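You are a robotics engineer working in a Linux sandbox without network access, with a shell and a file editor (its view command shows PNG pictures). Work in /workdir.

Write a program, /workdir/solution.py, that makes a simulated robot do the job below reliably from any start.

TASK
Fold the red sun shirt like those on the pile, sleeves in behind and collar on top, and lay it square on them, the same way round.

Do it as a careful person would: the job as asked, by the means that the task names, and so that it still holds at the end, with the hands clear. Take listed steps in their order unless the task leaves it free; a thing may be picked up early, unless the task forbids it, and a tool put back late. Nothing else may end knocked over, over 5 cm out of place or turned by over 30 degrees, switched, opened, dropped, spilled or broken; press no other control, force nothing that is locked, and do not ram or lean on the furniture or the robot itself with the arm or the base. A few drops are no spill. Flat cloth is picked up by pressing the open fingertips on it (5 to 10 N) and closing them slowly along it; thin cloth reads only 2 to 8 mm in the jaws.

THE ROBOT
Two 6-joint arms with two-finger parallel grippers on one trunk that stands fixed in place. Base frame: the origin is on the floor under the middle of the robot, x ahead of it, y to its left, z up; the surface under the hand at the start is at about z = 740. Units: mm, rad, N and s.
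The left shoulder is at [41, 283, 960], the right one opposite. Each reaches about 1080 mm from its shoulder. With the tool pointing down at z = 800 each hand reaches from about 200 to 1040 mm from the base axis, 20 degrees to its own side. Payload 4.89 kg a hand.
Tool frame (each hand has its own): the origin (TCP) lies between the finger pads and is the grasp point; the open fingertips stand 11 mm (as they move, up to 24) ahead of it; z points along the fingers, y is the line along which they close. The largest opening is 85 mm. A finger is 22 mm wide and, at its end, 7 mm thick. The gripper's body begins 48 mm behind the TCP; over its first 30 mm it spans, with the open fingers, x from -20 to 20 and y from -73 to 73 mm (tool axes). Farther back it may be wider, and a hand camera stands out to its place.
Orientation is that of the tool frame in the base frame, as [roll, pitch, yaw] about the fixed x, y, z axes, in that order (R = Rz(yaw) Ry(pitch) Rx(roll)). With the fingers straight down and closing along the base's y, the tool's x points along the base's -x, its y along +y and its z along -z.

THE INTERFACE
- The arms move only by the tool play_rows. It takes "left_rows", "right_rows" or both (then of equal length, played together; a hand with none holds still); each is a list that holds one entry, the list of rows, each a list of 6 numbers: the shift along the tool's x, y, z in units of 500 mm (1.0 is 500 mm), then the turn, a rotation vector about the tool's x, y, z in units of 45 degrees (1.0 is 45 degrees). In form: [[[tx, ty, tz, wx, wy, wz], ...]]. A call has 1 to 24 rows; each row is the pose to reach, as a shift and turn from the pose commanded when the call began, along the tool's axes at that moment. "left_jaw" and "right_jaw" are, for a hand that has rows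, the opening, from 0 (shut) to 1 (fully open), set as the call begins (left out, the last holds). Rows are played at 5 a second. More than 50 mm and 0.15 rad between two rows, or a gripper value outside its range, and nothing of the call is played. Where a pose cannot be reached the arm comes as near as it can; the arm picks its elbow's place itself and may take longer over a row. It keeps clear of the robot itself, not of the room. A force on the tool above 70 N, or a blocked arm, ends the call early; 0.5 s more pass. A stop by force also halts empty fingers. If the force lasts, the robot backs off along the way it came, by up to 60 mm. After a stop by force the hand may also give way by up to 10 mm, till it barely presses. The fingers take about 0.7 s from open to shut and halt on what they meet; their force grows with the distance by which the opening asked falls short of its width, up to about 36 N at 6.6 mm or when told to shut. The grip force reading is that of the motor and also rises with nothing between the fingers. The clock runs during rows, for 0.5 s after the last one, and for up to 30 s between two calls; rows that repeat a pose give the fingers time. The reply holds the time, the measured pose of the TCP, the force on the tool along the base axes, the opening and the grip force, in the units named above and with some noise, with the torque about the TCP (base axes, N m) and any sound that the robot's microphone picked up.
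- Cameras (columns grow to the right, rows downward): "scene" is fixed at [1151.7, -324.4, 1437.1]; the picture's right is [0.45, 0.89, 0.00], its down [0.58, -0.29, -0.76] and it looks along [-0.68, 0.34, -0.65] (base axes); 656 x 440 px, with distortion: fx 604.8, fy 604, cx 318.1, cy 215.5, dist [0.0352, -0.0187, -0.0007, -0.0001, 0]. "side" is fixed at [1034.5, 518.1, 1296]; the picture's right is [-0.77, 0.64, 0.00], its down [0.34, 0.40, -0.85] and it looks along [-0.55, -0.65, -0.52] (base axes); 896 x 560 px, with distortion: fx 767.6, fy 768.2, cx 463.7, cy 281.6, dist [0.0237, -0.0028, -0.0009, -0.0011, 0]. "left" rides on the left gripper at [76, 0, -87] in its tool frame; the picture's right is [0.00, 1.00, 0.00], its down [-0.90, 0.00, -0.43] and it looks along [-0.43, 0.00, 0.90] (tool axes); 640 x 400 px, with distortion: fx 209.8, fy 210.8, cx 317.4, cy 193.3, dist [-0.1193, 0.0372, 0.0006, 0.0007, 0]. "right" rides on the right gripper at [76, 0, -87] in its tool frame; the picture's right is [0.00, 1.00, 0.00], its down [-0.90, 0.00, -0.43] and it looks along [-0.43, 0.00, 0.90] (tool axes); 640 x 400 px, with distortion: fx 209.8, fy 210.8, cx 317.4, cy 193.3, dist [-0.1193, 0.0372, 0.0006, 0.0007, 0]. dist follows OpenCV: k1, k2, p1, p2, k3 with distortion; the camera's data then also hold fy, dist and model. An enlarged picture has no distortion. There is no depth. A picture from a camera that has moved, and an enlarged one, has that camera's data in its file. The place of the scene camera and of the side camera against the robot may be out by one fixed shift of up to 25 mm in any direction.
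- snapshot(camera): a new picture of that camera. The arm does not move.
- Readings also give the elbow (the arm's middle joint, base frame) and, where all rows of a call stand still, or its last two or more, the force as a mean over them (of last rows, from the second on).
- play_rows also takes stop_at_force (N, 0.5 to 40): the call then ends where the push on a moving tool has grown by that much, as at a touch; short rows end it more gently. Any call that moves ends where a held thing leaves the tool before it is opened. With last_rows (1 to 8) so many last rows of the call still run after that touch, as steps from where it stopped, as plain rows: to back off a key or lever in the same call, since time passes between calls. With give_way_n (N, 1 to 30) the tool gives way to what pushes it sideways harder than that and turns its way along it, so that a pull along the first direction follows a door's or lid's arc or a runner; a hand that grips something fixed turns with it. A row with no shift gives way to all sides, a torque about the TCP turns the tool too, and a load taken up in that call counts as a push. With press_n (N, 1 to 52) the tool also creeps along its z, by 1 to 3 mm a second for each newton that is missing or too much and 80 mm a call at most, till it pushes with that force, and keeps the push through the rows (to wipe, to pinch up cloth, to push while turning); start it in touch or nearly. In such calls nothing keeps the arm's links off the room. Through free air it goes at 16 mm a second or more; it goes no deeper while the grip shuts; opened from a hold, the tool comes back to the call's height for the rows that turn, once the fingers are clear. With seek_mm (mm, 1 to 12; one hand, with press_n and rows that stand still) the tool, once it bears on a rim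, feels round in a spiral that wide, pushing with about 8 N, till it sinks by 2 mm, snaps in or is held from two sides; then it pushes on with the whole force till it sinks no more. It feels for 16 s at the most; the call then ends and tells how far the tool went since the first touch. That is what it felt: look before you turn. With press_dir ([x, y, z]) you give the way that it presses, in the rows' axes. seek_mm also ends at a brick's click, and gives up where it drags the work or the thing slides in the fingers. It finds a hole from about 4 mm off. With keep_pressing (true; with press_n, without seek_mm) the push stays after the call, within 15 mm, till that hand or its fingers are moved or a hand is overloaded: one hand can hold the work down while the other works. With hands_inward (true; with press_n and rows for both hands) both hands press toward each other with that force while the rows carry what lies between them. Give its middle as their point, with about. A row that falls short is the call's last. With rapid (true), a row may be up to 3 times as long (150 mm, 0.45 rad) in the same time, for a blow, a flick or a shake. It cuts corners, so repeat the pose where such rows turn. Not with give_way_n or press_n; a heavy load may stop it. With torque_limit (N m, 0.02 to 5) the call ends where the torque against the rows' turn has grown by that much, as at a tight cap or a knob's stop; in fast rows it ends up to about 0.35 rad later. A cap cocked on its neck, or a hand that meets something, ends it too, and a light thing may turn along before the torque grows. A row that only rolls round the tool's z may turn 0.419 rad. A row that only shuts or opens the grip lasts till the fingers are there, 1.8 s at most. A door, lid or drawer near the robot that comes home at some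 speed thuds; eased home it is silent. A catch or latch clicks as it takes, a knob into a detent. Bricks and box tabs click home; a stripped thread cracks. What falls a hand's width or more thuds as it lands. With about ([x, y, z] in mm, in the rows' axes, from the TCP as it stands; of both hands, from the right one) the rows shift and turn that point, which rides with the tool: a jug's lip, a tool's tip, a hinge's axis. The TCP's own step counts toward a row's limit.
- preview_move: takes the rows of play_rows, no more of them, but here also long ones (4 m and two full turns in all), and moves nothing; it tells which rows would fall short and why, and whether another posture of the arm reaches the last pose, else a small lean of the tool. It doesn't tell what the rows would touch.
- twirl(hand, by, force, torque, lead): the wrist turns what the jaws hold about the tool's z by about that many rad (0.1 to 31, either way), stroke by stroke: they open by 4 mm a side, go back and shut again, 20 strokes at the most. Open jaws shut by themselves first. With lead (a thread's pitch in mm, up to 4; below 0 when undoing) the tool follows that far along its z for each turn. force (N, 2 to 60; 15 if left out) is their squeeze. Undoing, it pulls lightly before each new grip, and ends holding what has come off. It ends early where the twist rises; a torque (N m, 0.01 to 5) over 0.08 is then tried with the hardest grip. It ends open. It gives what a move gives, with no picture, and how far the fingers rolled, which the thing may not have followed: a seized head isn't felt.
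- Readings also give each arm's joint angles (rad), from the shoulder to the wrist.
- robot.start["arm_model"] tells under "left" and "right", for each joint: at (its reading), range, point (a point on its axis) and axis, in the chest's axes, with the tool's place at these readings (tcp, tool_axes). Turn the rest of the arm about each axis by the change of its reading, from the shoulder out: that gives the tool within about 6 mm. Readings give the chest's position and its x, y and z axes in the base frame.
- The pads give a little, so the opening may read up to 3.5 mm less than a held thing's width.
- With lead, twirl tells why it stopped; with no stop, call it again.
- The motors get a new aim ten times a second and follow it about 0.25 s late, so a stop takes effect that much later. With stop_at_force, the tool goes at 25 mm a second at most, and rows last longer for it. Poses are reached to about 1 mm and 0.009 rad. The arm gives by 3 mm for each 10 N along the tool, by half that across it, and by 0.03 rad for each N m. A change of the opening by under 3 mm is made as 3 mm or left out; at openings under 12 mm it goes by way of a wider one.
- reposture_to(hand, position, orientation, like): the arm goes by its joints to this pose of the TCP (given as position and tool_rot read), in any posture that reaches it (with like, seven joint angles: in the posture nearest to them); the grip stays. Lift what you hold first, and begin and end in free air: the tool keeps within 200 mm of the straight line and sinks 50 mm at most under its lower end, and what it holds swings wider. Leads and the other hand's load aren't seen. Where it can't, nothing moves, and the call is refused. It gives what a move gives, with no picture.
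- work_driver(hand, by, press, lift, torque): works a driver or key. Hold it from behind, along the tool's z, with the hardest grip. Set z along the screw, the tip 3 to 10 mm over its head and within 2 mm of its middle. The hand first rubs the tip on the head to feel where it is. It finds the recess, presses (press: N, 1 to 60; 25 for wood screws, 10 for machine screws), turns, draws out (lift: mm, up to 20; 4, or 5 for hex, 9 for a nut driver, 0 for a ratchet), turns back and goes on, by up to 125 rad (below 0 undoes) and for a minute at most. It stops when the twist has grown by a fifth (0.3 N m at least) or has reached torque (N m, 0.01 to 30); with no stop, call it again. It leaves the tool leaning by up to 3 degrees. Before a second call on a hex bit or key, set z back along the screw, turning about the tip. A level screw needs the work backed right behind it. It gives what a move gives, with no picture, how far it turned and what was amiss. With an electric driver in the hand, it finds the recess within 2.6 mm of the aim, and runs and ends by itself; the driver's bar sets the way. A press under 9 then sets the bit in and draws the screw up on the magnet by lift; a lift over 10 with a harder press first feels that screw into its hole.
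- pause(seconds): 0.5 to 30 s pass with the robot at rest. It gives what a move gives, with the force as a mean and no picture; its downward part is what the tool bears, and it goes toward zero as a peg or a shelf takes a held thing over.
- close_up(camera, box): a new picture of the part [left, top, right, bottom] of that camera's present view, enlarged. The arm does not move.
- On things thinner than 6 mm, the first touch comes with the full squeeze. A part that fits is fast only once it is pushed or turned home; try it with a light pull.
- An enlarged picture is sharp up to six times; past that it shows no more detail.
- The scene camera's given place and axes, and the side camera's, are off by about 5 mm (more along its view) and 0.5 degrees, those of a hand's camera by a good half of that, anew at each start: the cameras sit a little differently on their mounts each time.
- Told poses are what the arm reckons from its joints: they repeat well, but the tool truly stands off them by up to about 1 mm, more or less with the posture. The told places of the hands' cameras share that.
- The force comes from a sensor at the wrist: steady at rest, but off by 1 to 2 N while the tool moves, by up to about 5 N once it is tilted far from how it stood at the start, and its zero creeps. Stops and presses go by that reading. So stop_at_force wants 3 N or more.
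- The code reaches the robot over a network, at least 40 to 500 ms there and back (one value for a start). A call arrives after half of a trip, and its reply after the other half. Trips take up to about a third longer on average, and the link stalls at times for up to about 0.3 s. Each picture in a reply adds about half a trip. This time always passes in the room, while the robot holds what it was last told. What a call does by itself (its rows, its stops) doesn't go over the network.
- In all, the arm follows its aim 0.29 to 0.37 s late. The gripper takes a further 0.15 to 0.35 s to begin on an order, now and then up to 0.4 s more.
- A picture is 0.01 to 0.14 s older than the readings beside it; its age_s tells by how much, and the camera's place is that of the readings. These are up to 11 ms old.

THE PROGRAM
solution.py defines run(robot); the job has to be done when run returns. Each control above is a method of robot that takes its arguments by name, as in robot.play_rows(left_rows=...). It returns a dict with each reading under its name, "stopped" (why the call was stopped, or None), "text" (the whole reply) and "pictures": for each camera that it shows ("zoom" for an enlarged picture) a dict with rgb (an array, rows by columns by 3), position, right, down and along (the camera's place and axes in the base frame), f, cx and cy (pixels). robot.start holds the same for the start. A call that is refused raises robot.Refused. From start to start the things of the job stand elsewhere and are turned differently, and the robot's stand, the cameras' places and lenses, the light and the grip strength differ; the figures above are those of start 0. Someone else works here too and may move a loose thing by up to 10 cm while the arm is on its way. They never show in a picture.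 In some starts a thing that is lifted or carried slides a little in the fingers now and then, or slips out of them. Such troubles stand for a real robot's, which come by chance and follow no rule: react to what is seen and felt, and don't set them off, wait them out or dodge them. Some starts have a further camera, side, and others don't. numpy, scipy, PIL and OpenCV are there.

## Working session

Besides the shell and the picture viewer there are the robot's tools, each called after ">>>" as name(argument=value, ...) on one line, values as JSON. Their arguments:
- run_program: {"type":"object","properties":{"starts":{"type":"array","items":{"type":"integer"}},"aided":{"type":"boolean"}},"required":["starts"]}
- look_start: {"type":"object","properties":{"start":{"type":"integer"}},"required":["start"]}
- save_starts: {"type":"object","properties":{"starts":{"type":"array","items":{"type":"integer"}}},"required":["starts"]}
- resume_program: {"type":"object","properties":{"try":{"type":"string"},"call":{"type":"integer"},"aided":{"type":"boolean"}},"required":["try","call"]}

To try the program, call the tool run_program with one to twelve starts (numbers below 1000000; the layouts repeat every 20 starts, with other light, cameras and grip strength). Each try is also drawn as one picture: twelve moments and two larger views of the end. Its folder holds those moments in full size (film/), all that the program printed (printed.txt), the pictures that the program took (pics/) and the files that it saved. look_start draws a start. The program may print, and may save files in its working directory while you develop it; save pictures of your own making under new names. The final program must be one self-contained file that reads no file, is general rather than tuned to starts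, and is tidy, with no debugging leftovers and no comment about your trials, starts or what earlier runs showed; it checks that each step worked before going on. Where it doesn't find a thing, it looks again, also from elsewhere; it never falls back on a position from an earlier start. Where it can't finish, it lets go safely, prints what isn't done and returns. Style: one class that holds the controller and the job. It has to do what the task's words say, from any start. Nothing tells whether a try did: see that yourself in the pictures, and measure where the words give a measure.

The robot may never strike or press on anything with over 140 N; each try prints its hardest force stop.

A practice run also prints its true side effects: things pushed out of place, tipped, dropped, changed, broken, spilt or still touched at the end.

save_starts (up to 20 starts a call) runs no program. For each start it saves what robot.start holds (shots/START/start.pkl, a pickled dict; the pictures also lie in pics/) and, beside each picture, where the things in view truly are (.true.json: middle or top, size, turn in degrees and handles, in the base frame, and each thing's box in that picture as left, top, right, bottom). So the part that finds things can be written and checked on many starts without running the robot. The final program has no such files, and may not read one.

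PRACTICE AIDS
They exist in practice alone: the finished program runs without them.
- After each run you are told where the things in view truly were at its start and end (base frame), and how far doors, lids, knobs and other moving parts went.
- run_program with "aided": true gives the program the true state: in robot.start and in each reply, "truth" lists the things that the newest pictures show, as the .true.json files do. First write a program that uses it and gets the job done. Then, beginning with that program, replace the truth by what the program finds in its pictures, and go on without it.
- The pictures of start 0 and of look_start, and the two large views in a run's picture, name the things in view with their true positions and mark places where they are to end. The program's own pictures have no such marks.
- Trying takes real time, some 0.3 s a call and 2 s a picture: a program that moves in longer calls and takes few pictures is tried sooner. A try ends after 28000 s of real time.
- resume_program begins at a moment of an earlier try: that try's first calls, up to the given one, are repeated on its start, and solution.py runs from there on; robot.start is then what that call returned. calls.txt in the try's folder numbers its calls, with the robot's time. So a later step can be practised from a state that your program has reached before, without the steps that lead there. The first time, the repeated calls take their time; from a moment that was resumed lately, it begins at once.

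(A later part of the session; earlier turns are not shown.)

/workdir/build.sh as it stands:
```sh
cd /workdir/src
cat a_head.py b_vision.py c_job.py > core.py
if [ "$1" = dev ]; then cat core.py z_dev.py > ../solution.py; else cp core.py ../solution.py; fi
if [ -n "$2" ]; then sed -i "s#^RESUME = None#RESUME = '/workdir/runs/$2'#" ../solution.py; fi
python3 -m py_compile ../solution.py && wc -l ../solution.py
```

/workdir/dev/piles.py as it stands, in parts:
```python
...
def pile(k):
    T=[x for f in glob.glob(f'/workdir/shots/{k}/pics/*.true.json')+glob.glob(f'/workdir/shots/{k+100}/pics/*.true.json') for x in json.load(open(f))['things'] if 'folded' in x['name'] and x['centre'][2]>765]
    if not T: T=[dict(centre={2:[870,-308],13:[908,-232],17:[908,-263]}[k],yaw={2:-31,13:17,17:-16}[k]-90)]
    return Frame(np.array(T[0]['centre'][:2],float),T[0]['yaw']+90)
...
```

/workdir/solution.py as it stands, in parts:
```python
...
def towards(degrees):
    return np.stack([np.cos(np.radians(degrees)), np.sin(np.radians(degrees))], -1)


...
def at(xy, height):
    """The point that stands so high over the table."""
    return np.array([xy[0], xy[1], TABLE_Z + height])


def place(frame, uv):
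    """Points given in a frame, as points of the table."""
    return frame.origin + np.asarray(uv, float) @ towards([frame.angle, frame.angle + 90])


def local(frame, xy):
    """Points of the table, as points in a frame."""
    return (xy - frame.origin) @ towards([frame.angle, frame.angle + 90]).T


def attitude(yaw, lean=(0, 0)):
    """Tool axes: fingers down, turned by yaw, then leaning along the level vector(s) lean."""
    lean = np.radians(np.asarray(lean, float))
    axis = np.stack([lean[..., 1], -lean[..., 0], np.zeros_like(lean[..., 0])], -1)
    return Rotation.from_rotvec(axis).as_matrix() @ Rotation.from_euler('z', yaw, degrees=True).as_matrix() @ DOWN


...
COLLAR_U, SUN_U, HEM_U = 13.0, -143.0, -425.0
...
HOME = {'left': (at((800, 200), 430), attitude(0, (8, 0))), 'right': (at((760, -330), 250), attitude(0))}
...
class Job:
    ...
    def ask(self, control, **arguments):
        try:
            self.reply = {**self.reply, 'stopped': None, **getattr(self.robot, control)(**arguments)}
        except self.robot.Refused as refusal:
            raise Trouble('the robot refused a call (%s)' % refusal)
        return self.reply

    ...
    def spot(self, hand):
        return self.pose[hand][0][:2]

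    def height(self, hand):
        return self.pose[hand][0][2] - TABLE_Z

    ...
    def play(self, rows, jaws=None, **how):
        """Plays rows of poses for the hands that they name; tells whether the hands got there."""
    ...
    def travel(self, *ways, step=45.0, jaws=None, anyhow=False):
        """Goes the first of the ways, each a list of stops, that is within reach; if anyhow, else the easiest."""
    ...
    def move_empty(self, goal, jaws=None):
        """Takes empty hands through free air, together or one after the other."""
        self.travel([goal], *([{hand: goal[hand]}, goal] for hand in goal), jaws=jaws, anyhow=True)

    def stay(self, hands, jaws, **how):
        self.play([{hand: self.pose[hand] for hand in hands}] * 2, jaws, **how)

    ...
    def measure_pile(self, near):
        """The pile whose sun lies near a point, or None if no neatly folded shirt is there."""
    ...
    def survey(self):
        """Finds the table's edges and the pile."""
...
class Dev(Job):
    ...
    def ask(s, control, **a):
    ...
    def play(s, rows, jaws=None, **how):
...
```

View /workdir/dev/m.png

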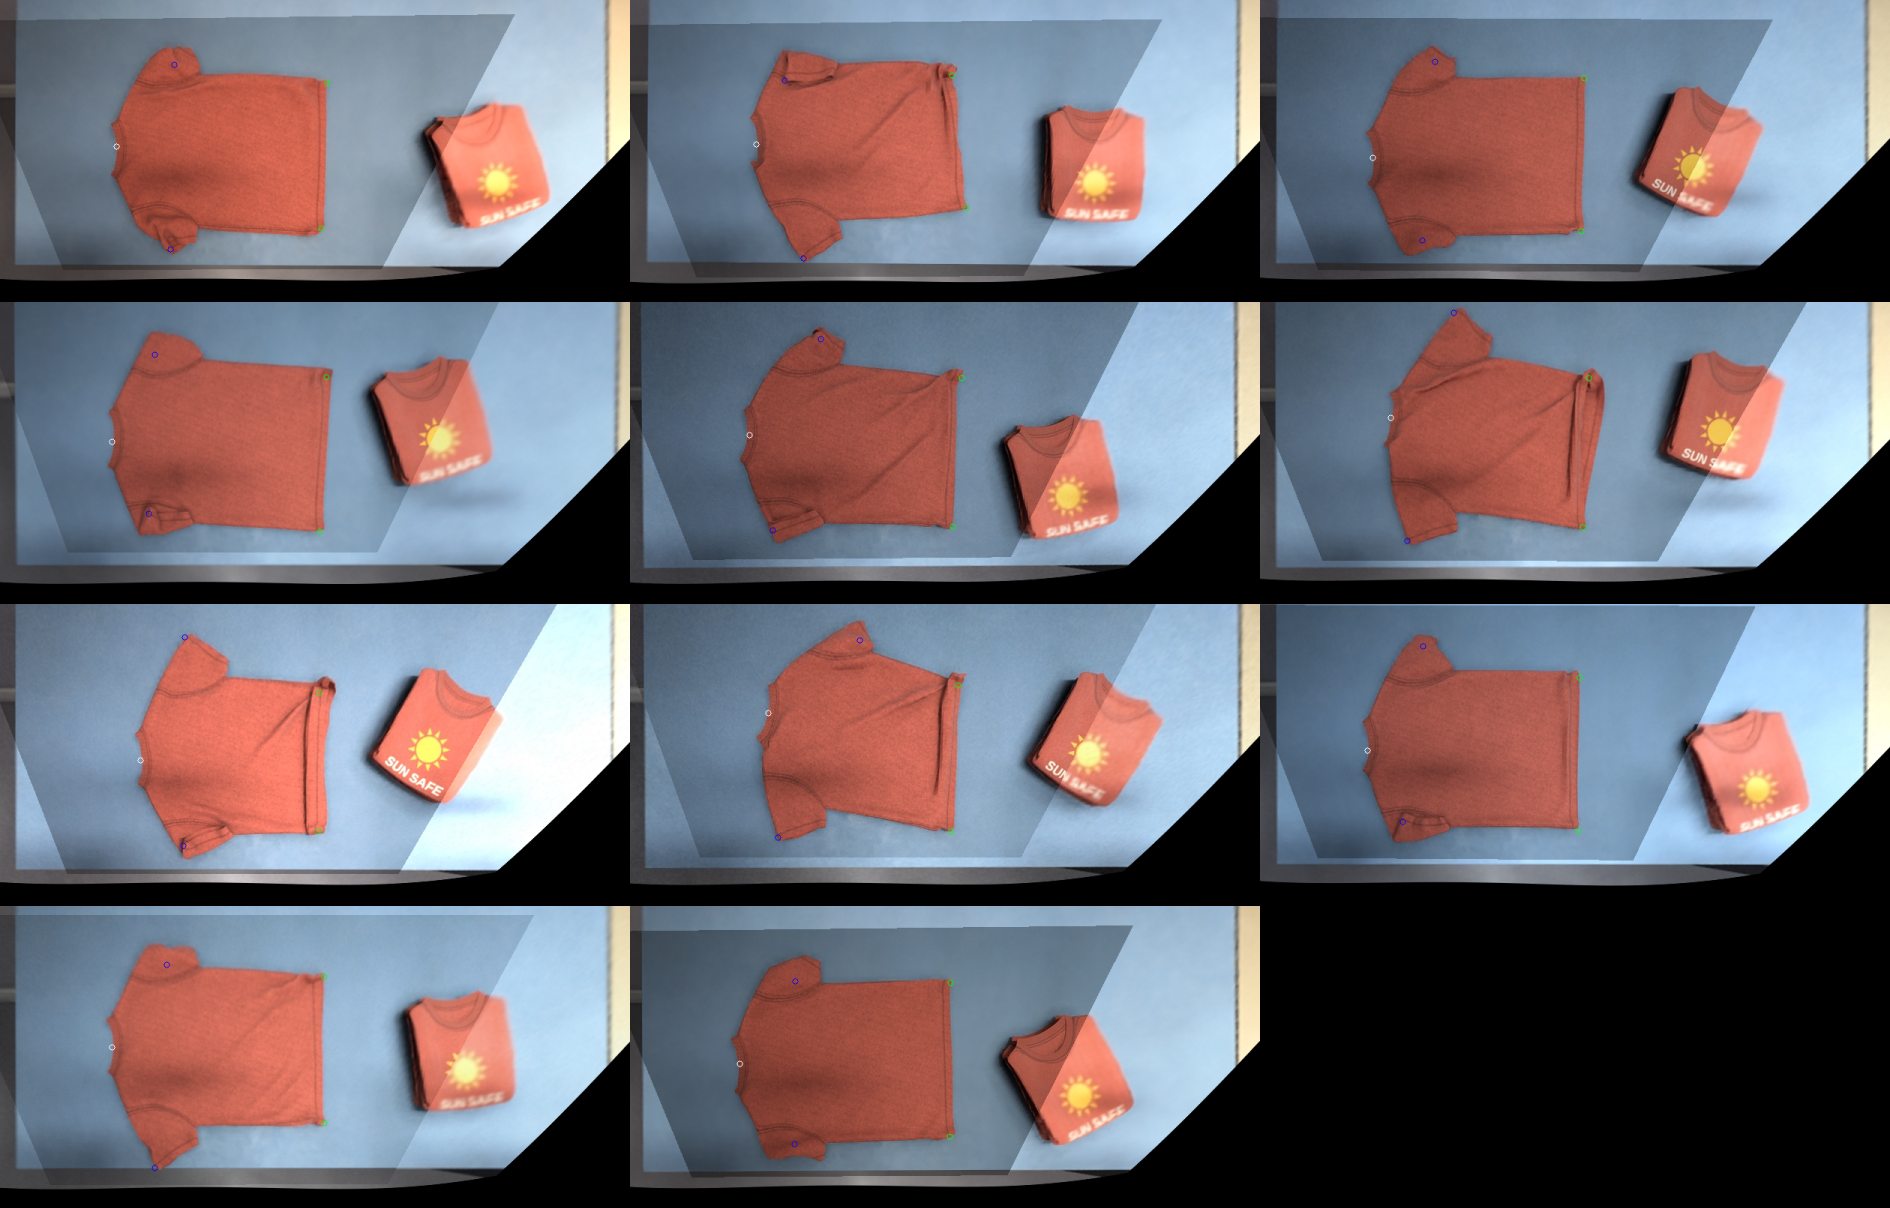

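```bash
cd /workdir; cp -r src src_030; cat > dev/exp_h.py <<'E'

def _tr(s, name):
    s.move_empty({'right': HOME['right']})
    r = s.ask('snapshot', camera='right')
    print(name, [(t['centre'], t['yaw']) for t in r['truth'] if 'yaw' in t], [(t['centre'], t['yaw']) for t in s.ask('snapshot', camera='scene')['truth'] if 'yaw' in t])
def _work(s):
    s.survey()
    _tr(s, 'before')
    shift = 110
    sun = s.pile.sun
    axes = attitude(sun.angle)
    h = s.pile.height - 12
    s.move_empty({'right': (at(place(sun, (35, 0)), h + 25), axes)}, jaws={'right': 85})
    s.play([{'right': (at(place(sun, (35, 0)), z), axes)} for z in (h + 12, h, h - 12)], stop_at_force=4)
    z = s.height('right')
    s.stay(['right'], None, press_n=8)
    z = s.height('right')
    s.play([{'right': (at(place(sun, (35 - d, 0)), z), axes)} for d in np.linspace(0, shift, 9)[1:]], press_n=8)
    print('force', s.reply['right_ft_force'])
    s.travel([{'right': (at(s.spot('right'), z + 60), axes)}])
    _tr(s, 'pulled')
    old = s.pile
    s.pile = s.measure_pile(place(sun, (-shift, 0)))
    sun = s.pile.sun
    back = local(sun, old.sun.origin)
    print('back', back, sun.angle - old.sun.angle)
    edge = COLLAR_U - SUN_U - s.pile.length
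    axes = attitude(sun.angle, 35 * towards(sun.angle))
    stop = lambda u, v, z: {'right': (at(place(sun, (edge + u, v)), z), axes)}
    s.move_empty(stop(-35, 0, 100), jaws={'right': 85})
    s.travel([stop(-30, 0, 1), stop(0, 0, 1), stop(back[0], back[1], 1)], step=16)
    s.travel([stop(back[0] - 30, back[1], 5), stop(back[0] - 40, back[1], 110)])
    _tr(s, 'pushed')
Dev.work = _work
E
bash build.sh dev; cat dev/exp_h.py >> solution.py
```

```text
1185 ../solution.py
```

>>> run_program(starts=[16,2], aided=true)

```text
start 16: the program ran to its end; ended at 48 s after 37 calls; force stops 0; side effects: none; picture: runs/031_start16/film.png
truly, at the start (base frame, mm): red sun shirt middle [822.0, 9.0, 766.0], its own corners (two of the hem, then the upper outer ends) [[840.0, 1.0, 741.0], [806.0, 60.0, 741.0], [784.0, 96.0, 745.0], [888.0, -64.0, 741.0]], the middle of its top edge [822.0, 124.0, 741.0], 24% lying open; folded sun shirt middle [926.0, -302.0, 771.0], turned -107.0 degrees
truly, at the end (base frame, mm): red sun shirt middle [822.0, 9.0, 766.0], its own corners (two of the hem, then the upper outer ends) [[840.0, 1.0, 741.0], [806.0, 60.0, 741.0], [784.0, 96.0, 745.0], [888.0, -64.0, 741.0]], the middle of its top edge [822.0, 124.0, 741.0], 24% lying open; folded sun shirt middle [928.0, -297.0, 771.0], turned -104.0 degrees; folded sun shirt middle [922.0, -304.0, 750.0], turned -107.0 degrees

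start 2: the program ran to its end; ended at 48 s after 34 calls; force stops 0; side effects: none; picture: runs/031_start2/film.png
truly, at the start (base frame, mm): red sun shirt middle [822.0, 9.0, 766.0], its own corners (two of the hem, then the upper outer ends) [[840.0, 1.0, 741.0], [806.0, 60.0, 741.0], [784.0, 96.0, 745.0], [888.0, -64.0, 741.0]], the middle of its top edge [822.0, 124.0, 741.0], 24% lying open
truly, at the end (base frame, mm): red sun shirt middle [822.0, 9.0, 766.0], its own corners (two of the hem, then the upper outer ends) [[840.0, 1.0, 741.0], [806.0, 60.0, 741.0], [784.0, 96.0, 745.0], [888.0, -64.0, 741.0]], the middle of its top edge [822.0, 124.0, 741.0], 24% lying open; folded sun shirt middle [881.0, -303.0, 771.0], turned -119.0 degrees; folded sun shirt middle [871.0, -302.0, 750.0], turned -122.0 degrees
```

```bash
cd /workdir; for k in 16 2; do cut -c1-210 runs/031_start$k/log.txt | grep -v "^    play [0-9] "; done
```

```text
  > measure_pile [[886, -292]]
STACK ([889, -291], -16.2, np.float64(35.5))
  > feel_height [[889, -291], 35.5]
    play 10 2  t 11.8 R [889, -291, 103] yaw-0 lean1 e1 w12.0  real 1
  < feel_height 42.2
  < measure_pile [[[889, -291], -16.2], 42.2, 93.4, 228.8, [[845, -181], [793, -360], [1065, -245], [1013, -424]]]
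    play 11 6  t 13.8 R [760, -331, 250] yaw0 lean0 e1 w12.0  real 1
before [([926.0, -302.0, 771.0], -107.0), ([933.0, -312.0, 750.0], -110.0)] [([926.0, -302.0, 771.0], -107.0), ([933.0, -312.0, 750.0], -110.0)]
    play 14 6  t 16.4 R [922, -300, 55] yaw-16 lean0 e1 w85.2  real 1
    play 15 3 {'stop_at_force': 4} t 18.5 R [922, -301, 29] yaw-16 lean0 e10 w85.2  real 1
    play 16 2 {'press_n': 8} t 19.7 R [922, -301, 25] yaw-16 lean0 e4 w85.2  real 1
    play 17 8 {'press_n': 8} t 22.2 R [818, -271, 24] yaw-16 lean0 e2 w85.5  real 4
force [4.6, -1.5, 8.2]
    play 18 2  t 23.4 R [816, -270, 80] yaw-16 lean0 e5 w85.2  real 1
    play 19 6  t 25.4 R [760, -330, 250] yaw-0 lean0 e1 w85.2  real 2
pulled [([829.0, -273.0, 771.0], -107.0), ([836.0, -284.0, 750.0], -109.0)] [([829.0, -273.0, 771.0], -107.0), ([836.0, -284.0, 750.0], -109.0)]
  > measure_pile [[783, -260]]
    play 22 2  t 26.9 R [828, -315, 270] yaw-0 lean0 e0 w85.2  real 1
    play 24 4  t 28.8 R [829, -205, 271] yaw-0 lean0 e1 w85.2  real 1
STACK ([791, -263], -15.9, np.float64(36.5))
  > feel_height [[791, -263], 36.5]
    play 26 6  t 31.2 R [792, -262, 69] yaw-0 lean0 e1 w12.3  real 1
    play 27 8 {'stop_at_force': 3} t 33.4 R [792, -262, 42] yaw-0 lean0 e42 w12.3  real 2
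    play 28 2  t 34.6 R [791, -263, 102] yaw-0 lean0 e1 w12.3  real 1
  < feel_height 41.8
  < measure_pile [[[791, -263], -15.9], 41.8, 93.2, 228.5, [[747, -153], [696, -332], [967, -216], [916, -395]]]
back [101.76310462  -0.6470643 ] 0.24751450351061344
    play 29 6  t 36.6 R [687, -234, 101] yaw-16 lean35 e1 w85.2  real 2
    play 30 18  t 41.0 R [819, -271, 4] yaw-16 lean35 e3 w86.1  real 5
    play 31 5  t 42.8 R [781, -261, 107] yaw-16 lean35 e3 w85.2  real 2
    play 32 6  t 44.8 R [760, -329, 250] yaw-0 lean0 e1 w85.2  real 2
pushed [([928.0, -297.0, 771.0], -104.0), ([922.0, -304.0, 750.0], -107.0)] [([928.0, -297.0, 771.0], -104.0), ([922.0, -304.0, 750.0], -107.0)]
    play 35 6  t 47.2 L [699, 420, 360] yaw0 lean0 e1 w85.2 R [760, -329, 250] yaw-0 lean0 e1 w85.2  real 2
TRUTH {'name': 'red sun shirt', 'centre': [822.0, 9.0, 766.0], 'corners': [[856.0, 119.0, 748.0], [711.0, 44.0, 745.0], [760.0, -70.0, 771.0], [921.0, -82.0, 748.0]], 'top_z': 813.0, 'own_corners': [[840.0, 1.0
END t 47.2 size None edges 628.25 571.5
  > measure_pile [[840, -289]]
STACK ([845, -288], -29.8, np.float64(30.5))
  > feel_height [[845, -288], 30.5]
    play 10 2  t 13.5 R [845, -288, 102] yaw-0 lean0 e1 w12.4  real 1
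  < feel_height 41.3
  < measure_pile [[[845, -288], -29.8], 41.3, 93.7, 229.3, [[828, -170], [735, -333], [1027, -284], [934, -447]]]
    play 11 4  t 15.2 R [760, -329, 250] yaw-0 lean0 e1 w12.4  real 1
before [([881.0, -309.0, 771.0], -121.0), ([884.0, -316.0, 750.0], -124.0)] [([881.0, -309.0, 771.0], -121.0), ([884.0, -316.0, 750.0], -124.0)]
    play 14 6  t 18.0 R [875, -305, 55] yaw-30 lean0 e1 w85.2  real 1
    play 15 3 {'stop_at_force': 4} t 20.3 R [875, -305, 28] yaw-30 lean0 e11 w85.2  real 2
    play 16 2 {'press_n': 8} t 21.5 R [875, -305, 25] yaw-30 lean0 e3 w85.2  real 2
    play 17 8 {'press_n': 8} t 24.0 R [782, -252, 23] yaw-30 lean0 e3 w85.6  real 4
force [4.4, -1.5, 8.2]
    play 18 2  t 25.2 R [780, -251, 81] yaw-30 lean0 e4 w85.2  real 1
    play 19 6  t 27.5 R [760, -330, 251] yaw-0 lean0 e1 w85.2  real 1
pulled [([791.0, -257.0, 771.0], -122.0), ([794.0, -265.0, 750.0], -124.0)] [([791.0, -257.0, 771.0], -122.0), ([794.0, -265.0, 750.0], -124.0)]
  > measure_pile [[750, -233]]
    play 22 2  t 29.5 R [794, -288, 270] yaw-0 lean0 e1 w85.2  real 1
    play 24 4  t 31.6 R [795, -178, 270] yaw-0 lean0 e0 w85.2  real 1
STACK ([756, -237], -30.7, np.float64(30.0))
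  > feel_height [[756, -237], 30.0]
    play 26 6  t 34.3 R [756, -237, 63] yaw-0 lean0 e1 w11.6  real 2
    play 27 8 {'stop_at_force': 3} t 36.4 R [756, -237, 41] yaw-0 lean0 e41 w11.6  real 3
    play 28 2  t 37.6 R [755, -237, 102] yaw-0 lean0 e1 w11.6  real 2
  < feel_height 41.1
  < measure_pile [[[756, -237], -30.7], 41.1, 93.9, 229.6, [[740, -118], [645, -280], [938, -236], [842, -397]]]
back [103.13300825   1.42669355] -0.9015140146456417
    play 29 6  t 39.7 R [662, -182, 100] yaw-31 lean35 e1 w84.8  real 2
    play 30 18  t 44.2 R [781, -250, 4] yaw-31 lean35 e3 w86.0  real 6
    play 31 5  t 45.4 R [754, -234, 29] yaw-31 lean35 e81 w84.8 stopped in row 3 (right hand): the held thing left the tool; the comma real 1
Not done: the shirt does not lie folded on the pile, because a move ended early (stopped in row 3 (right hand): the held thing left the tool; the commanded pose is now the measured one).
    play 32 6  t 47.4 L [699, 420, 361] yaw-0 lean0 e1 w85.2 R [759, -329, 251] yaw0 lean0 e2 w84.8  real 2
TRUTH {'name': 'red sun shirt', 'centre': [822.0, 9.0, 766.0], 'corners': [[856.0, 119.0, 748.0], [711.0, 44.0, 745.0], [760.0, -70.0, 771.0], [921.0, -82.0, 748.0]], 'top_z': 813.0, 'own_corners': [[840.0, 1.0
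END t 47.4 size None edges 631.25 574.5
```

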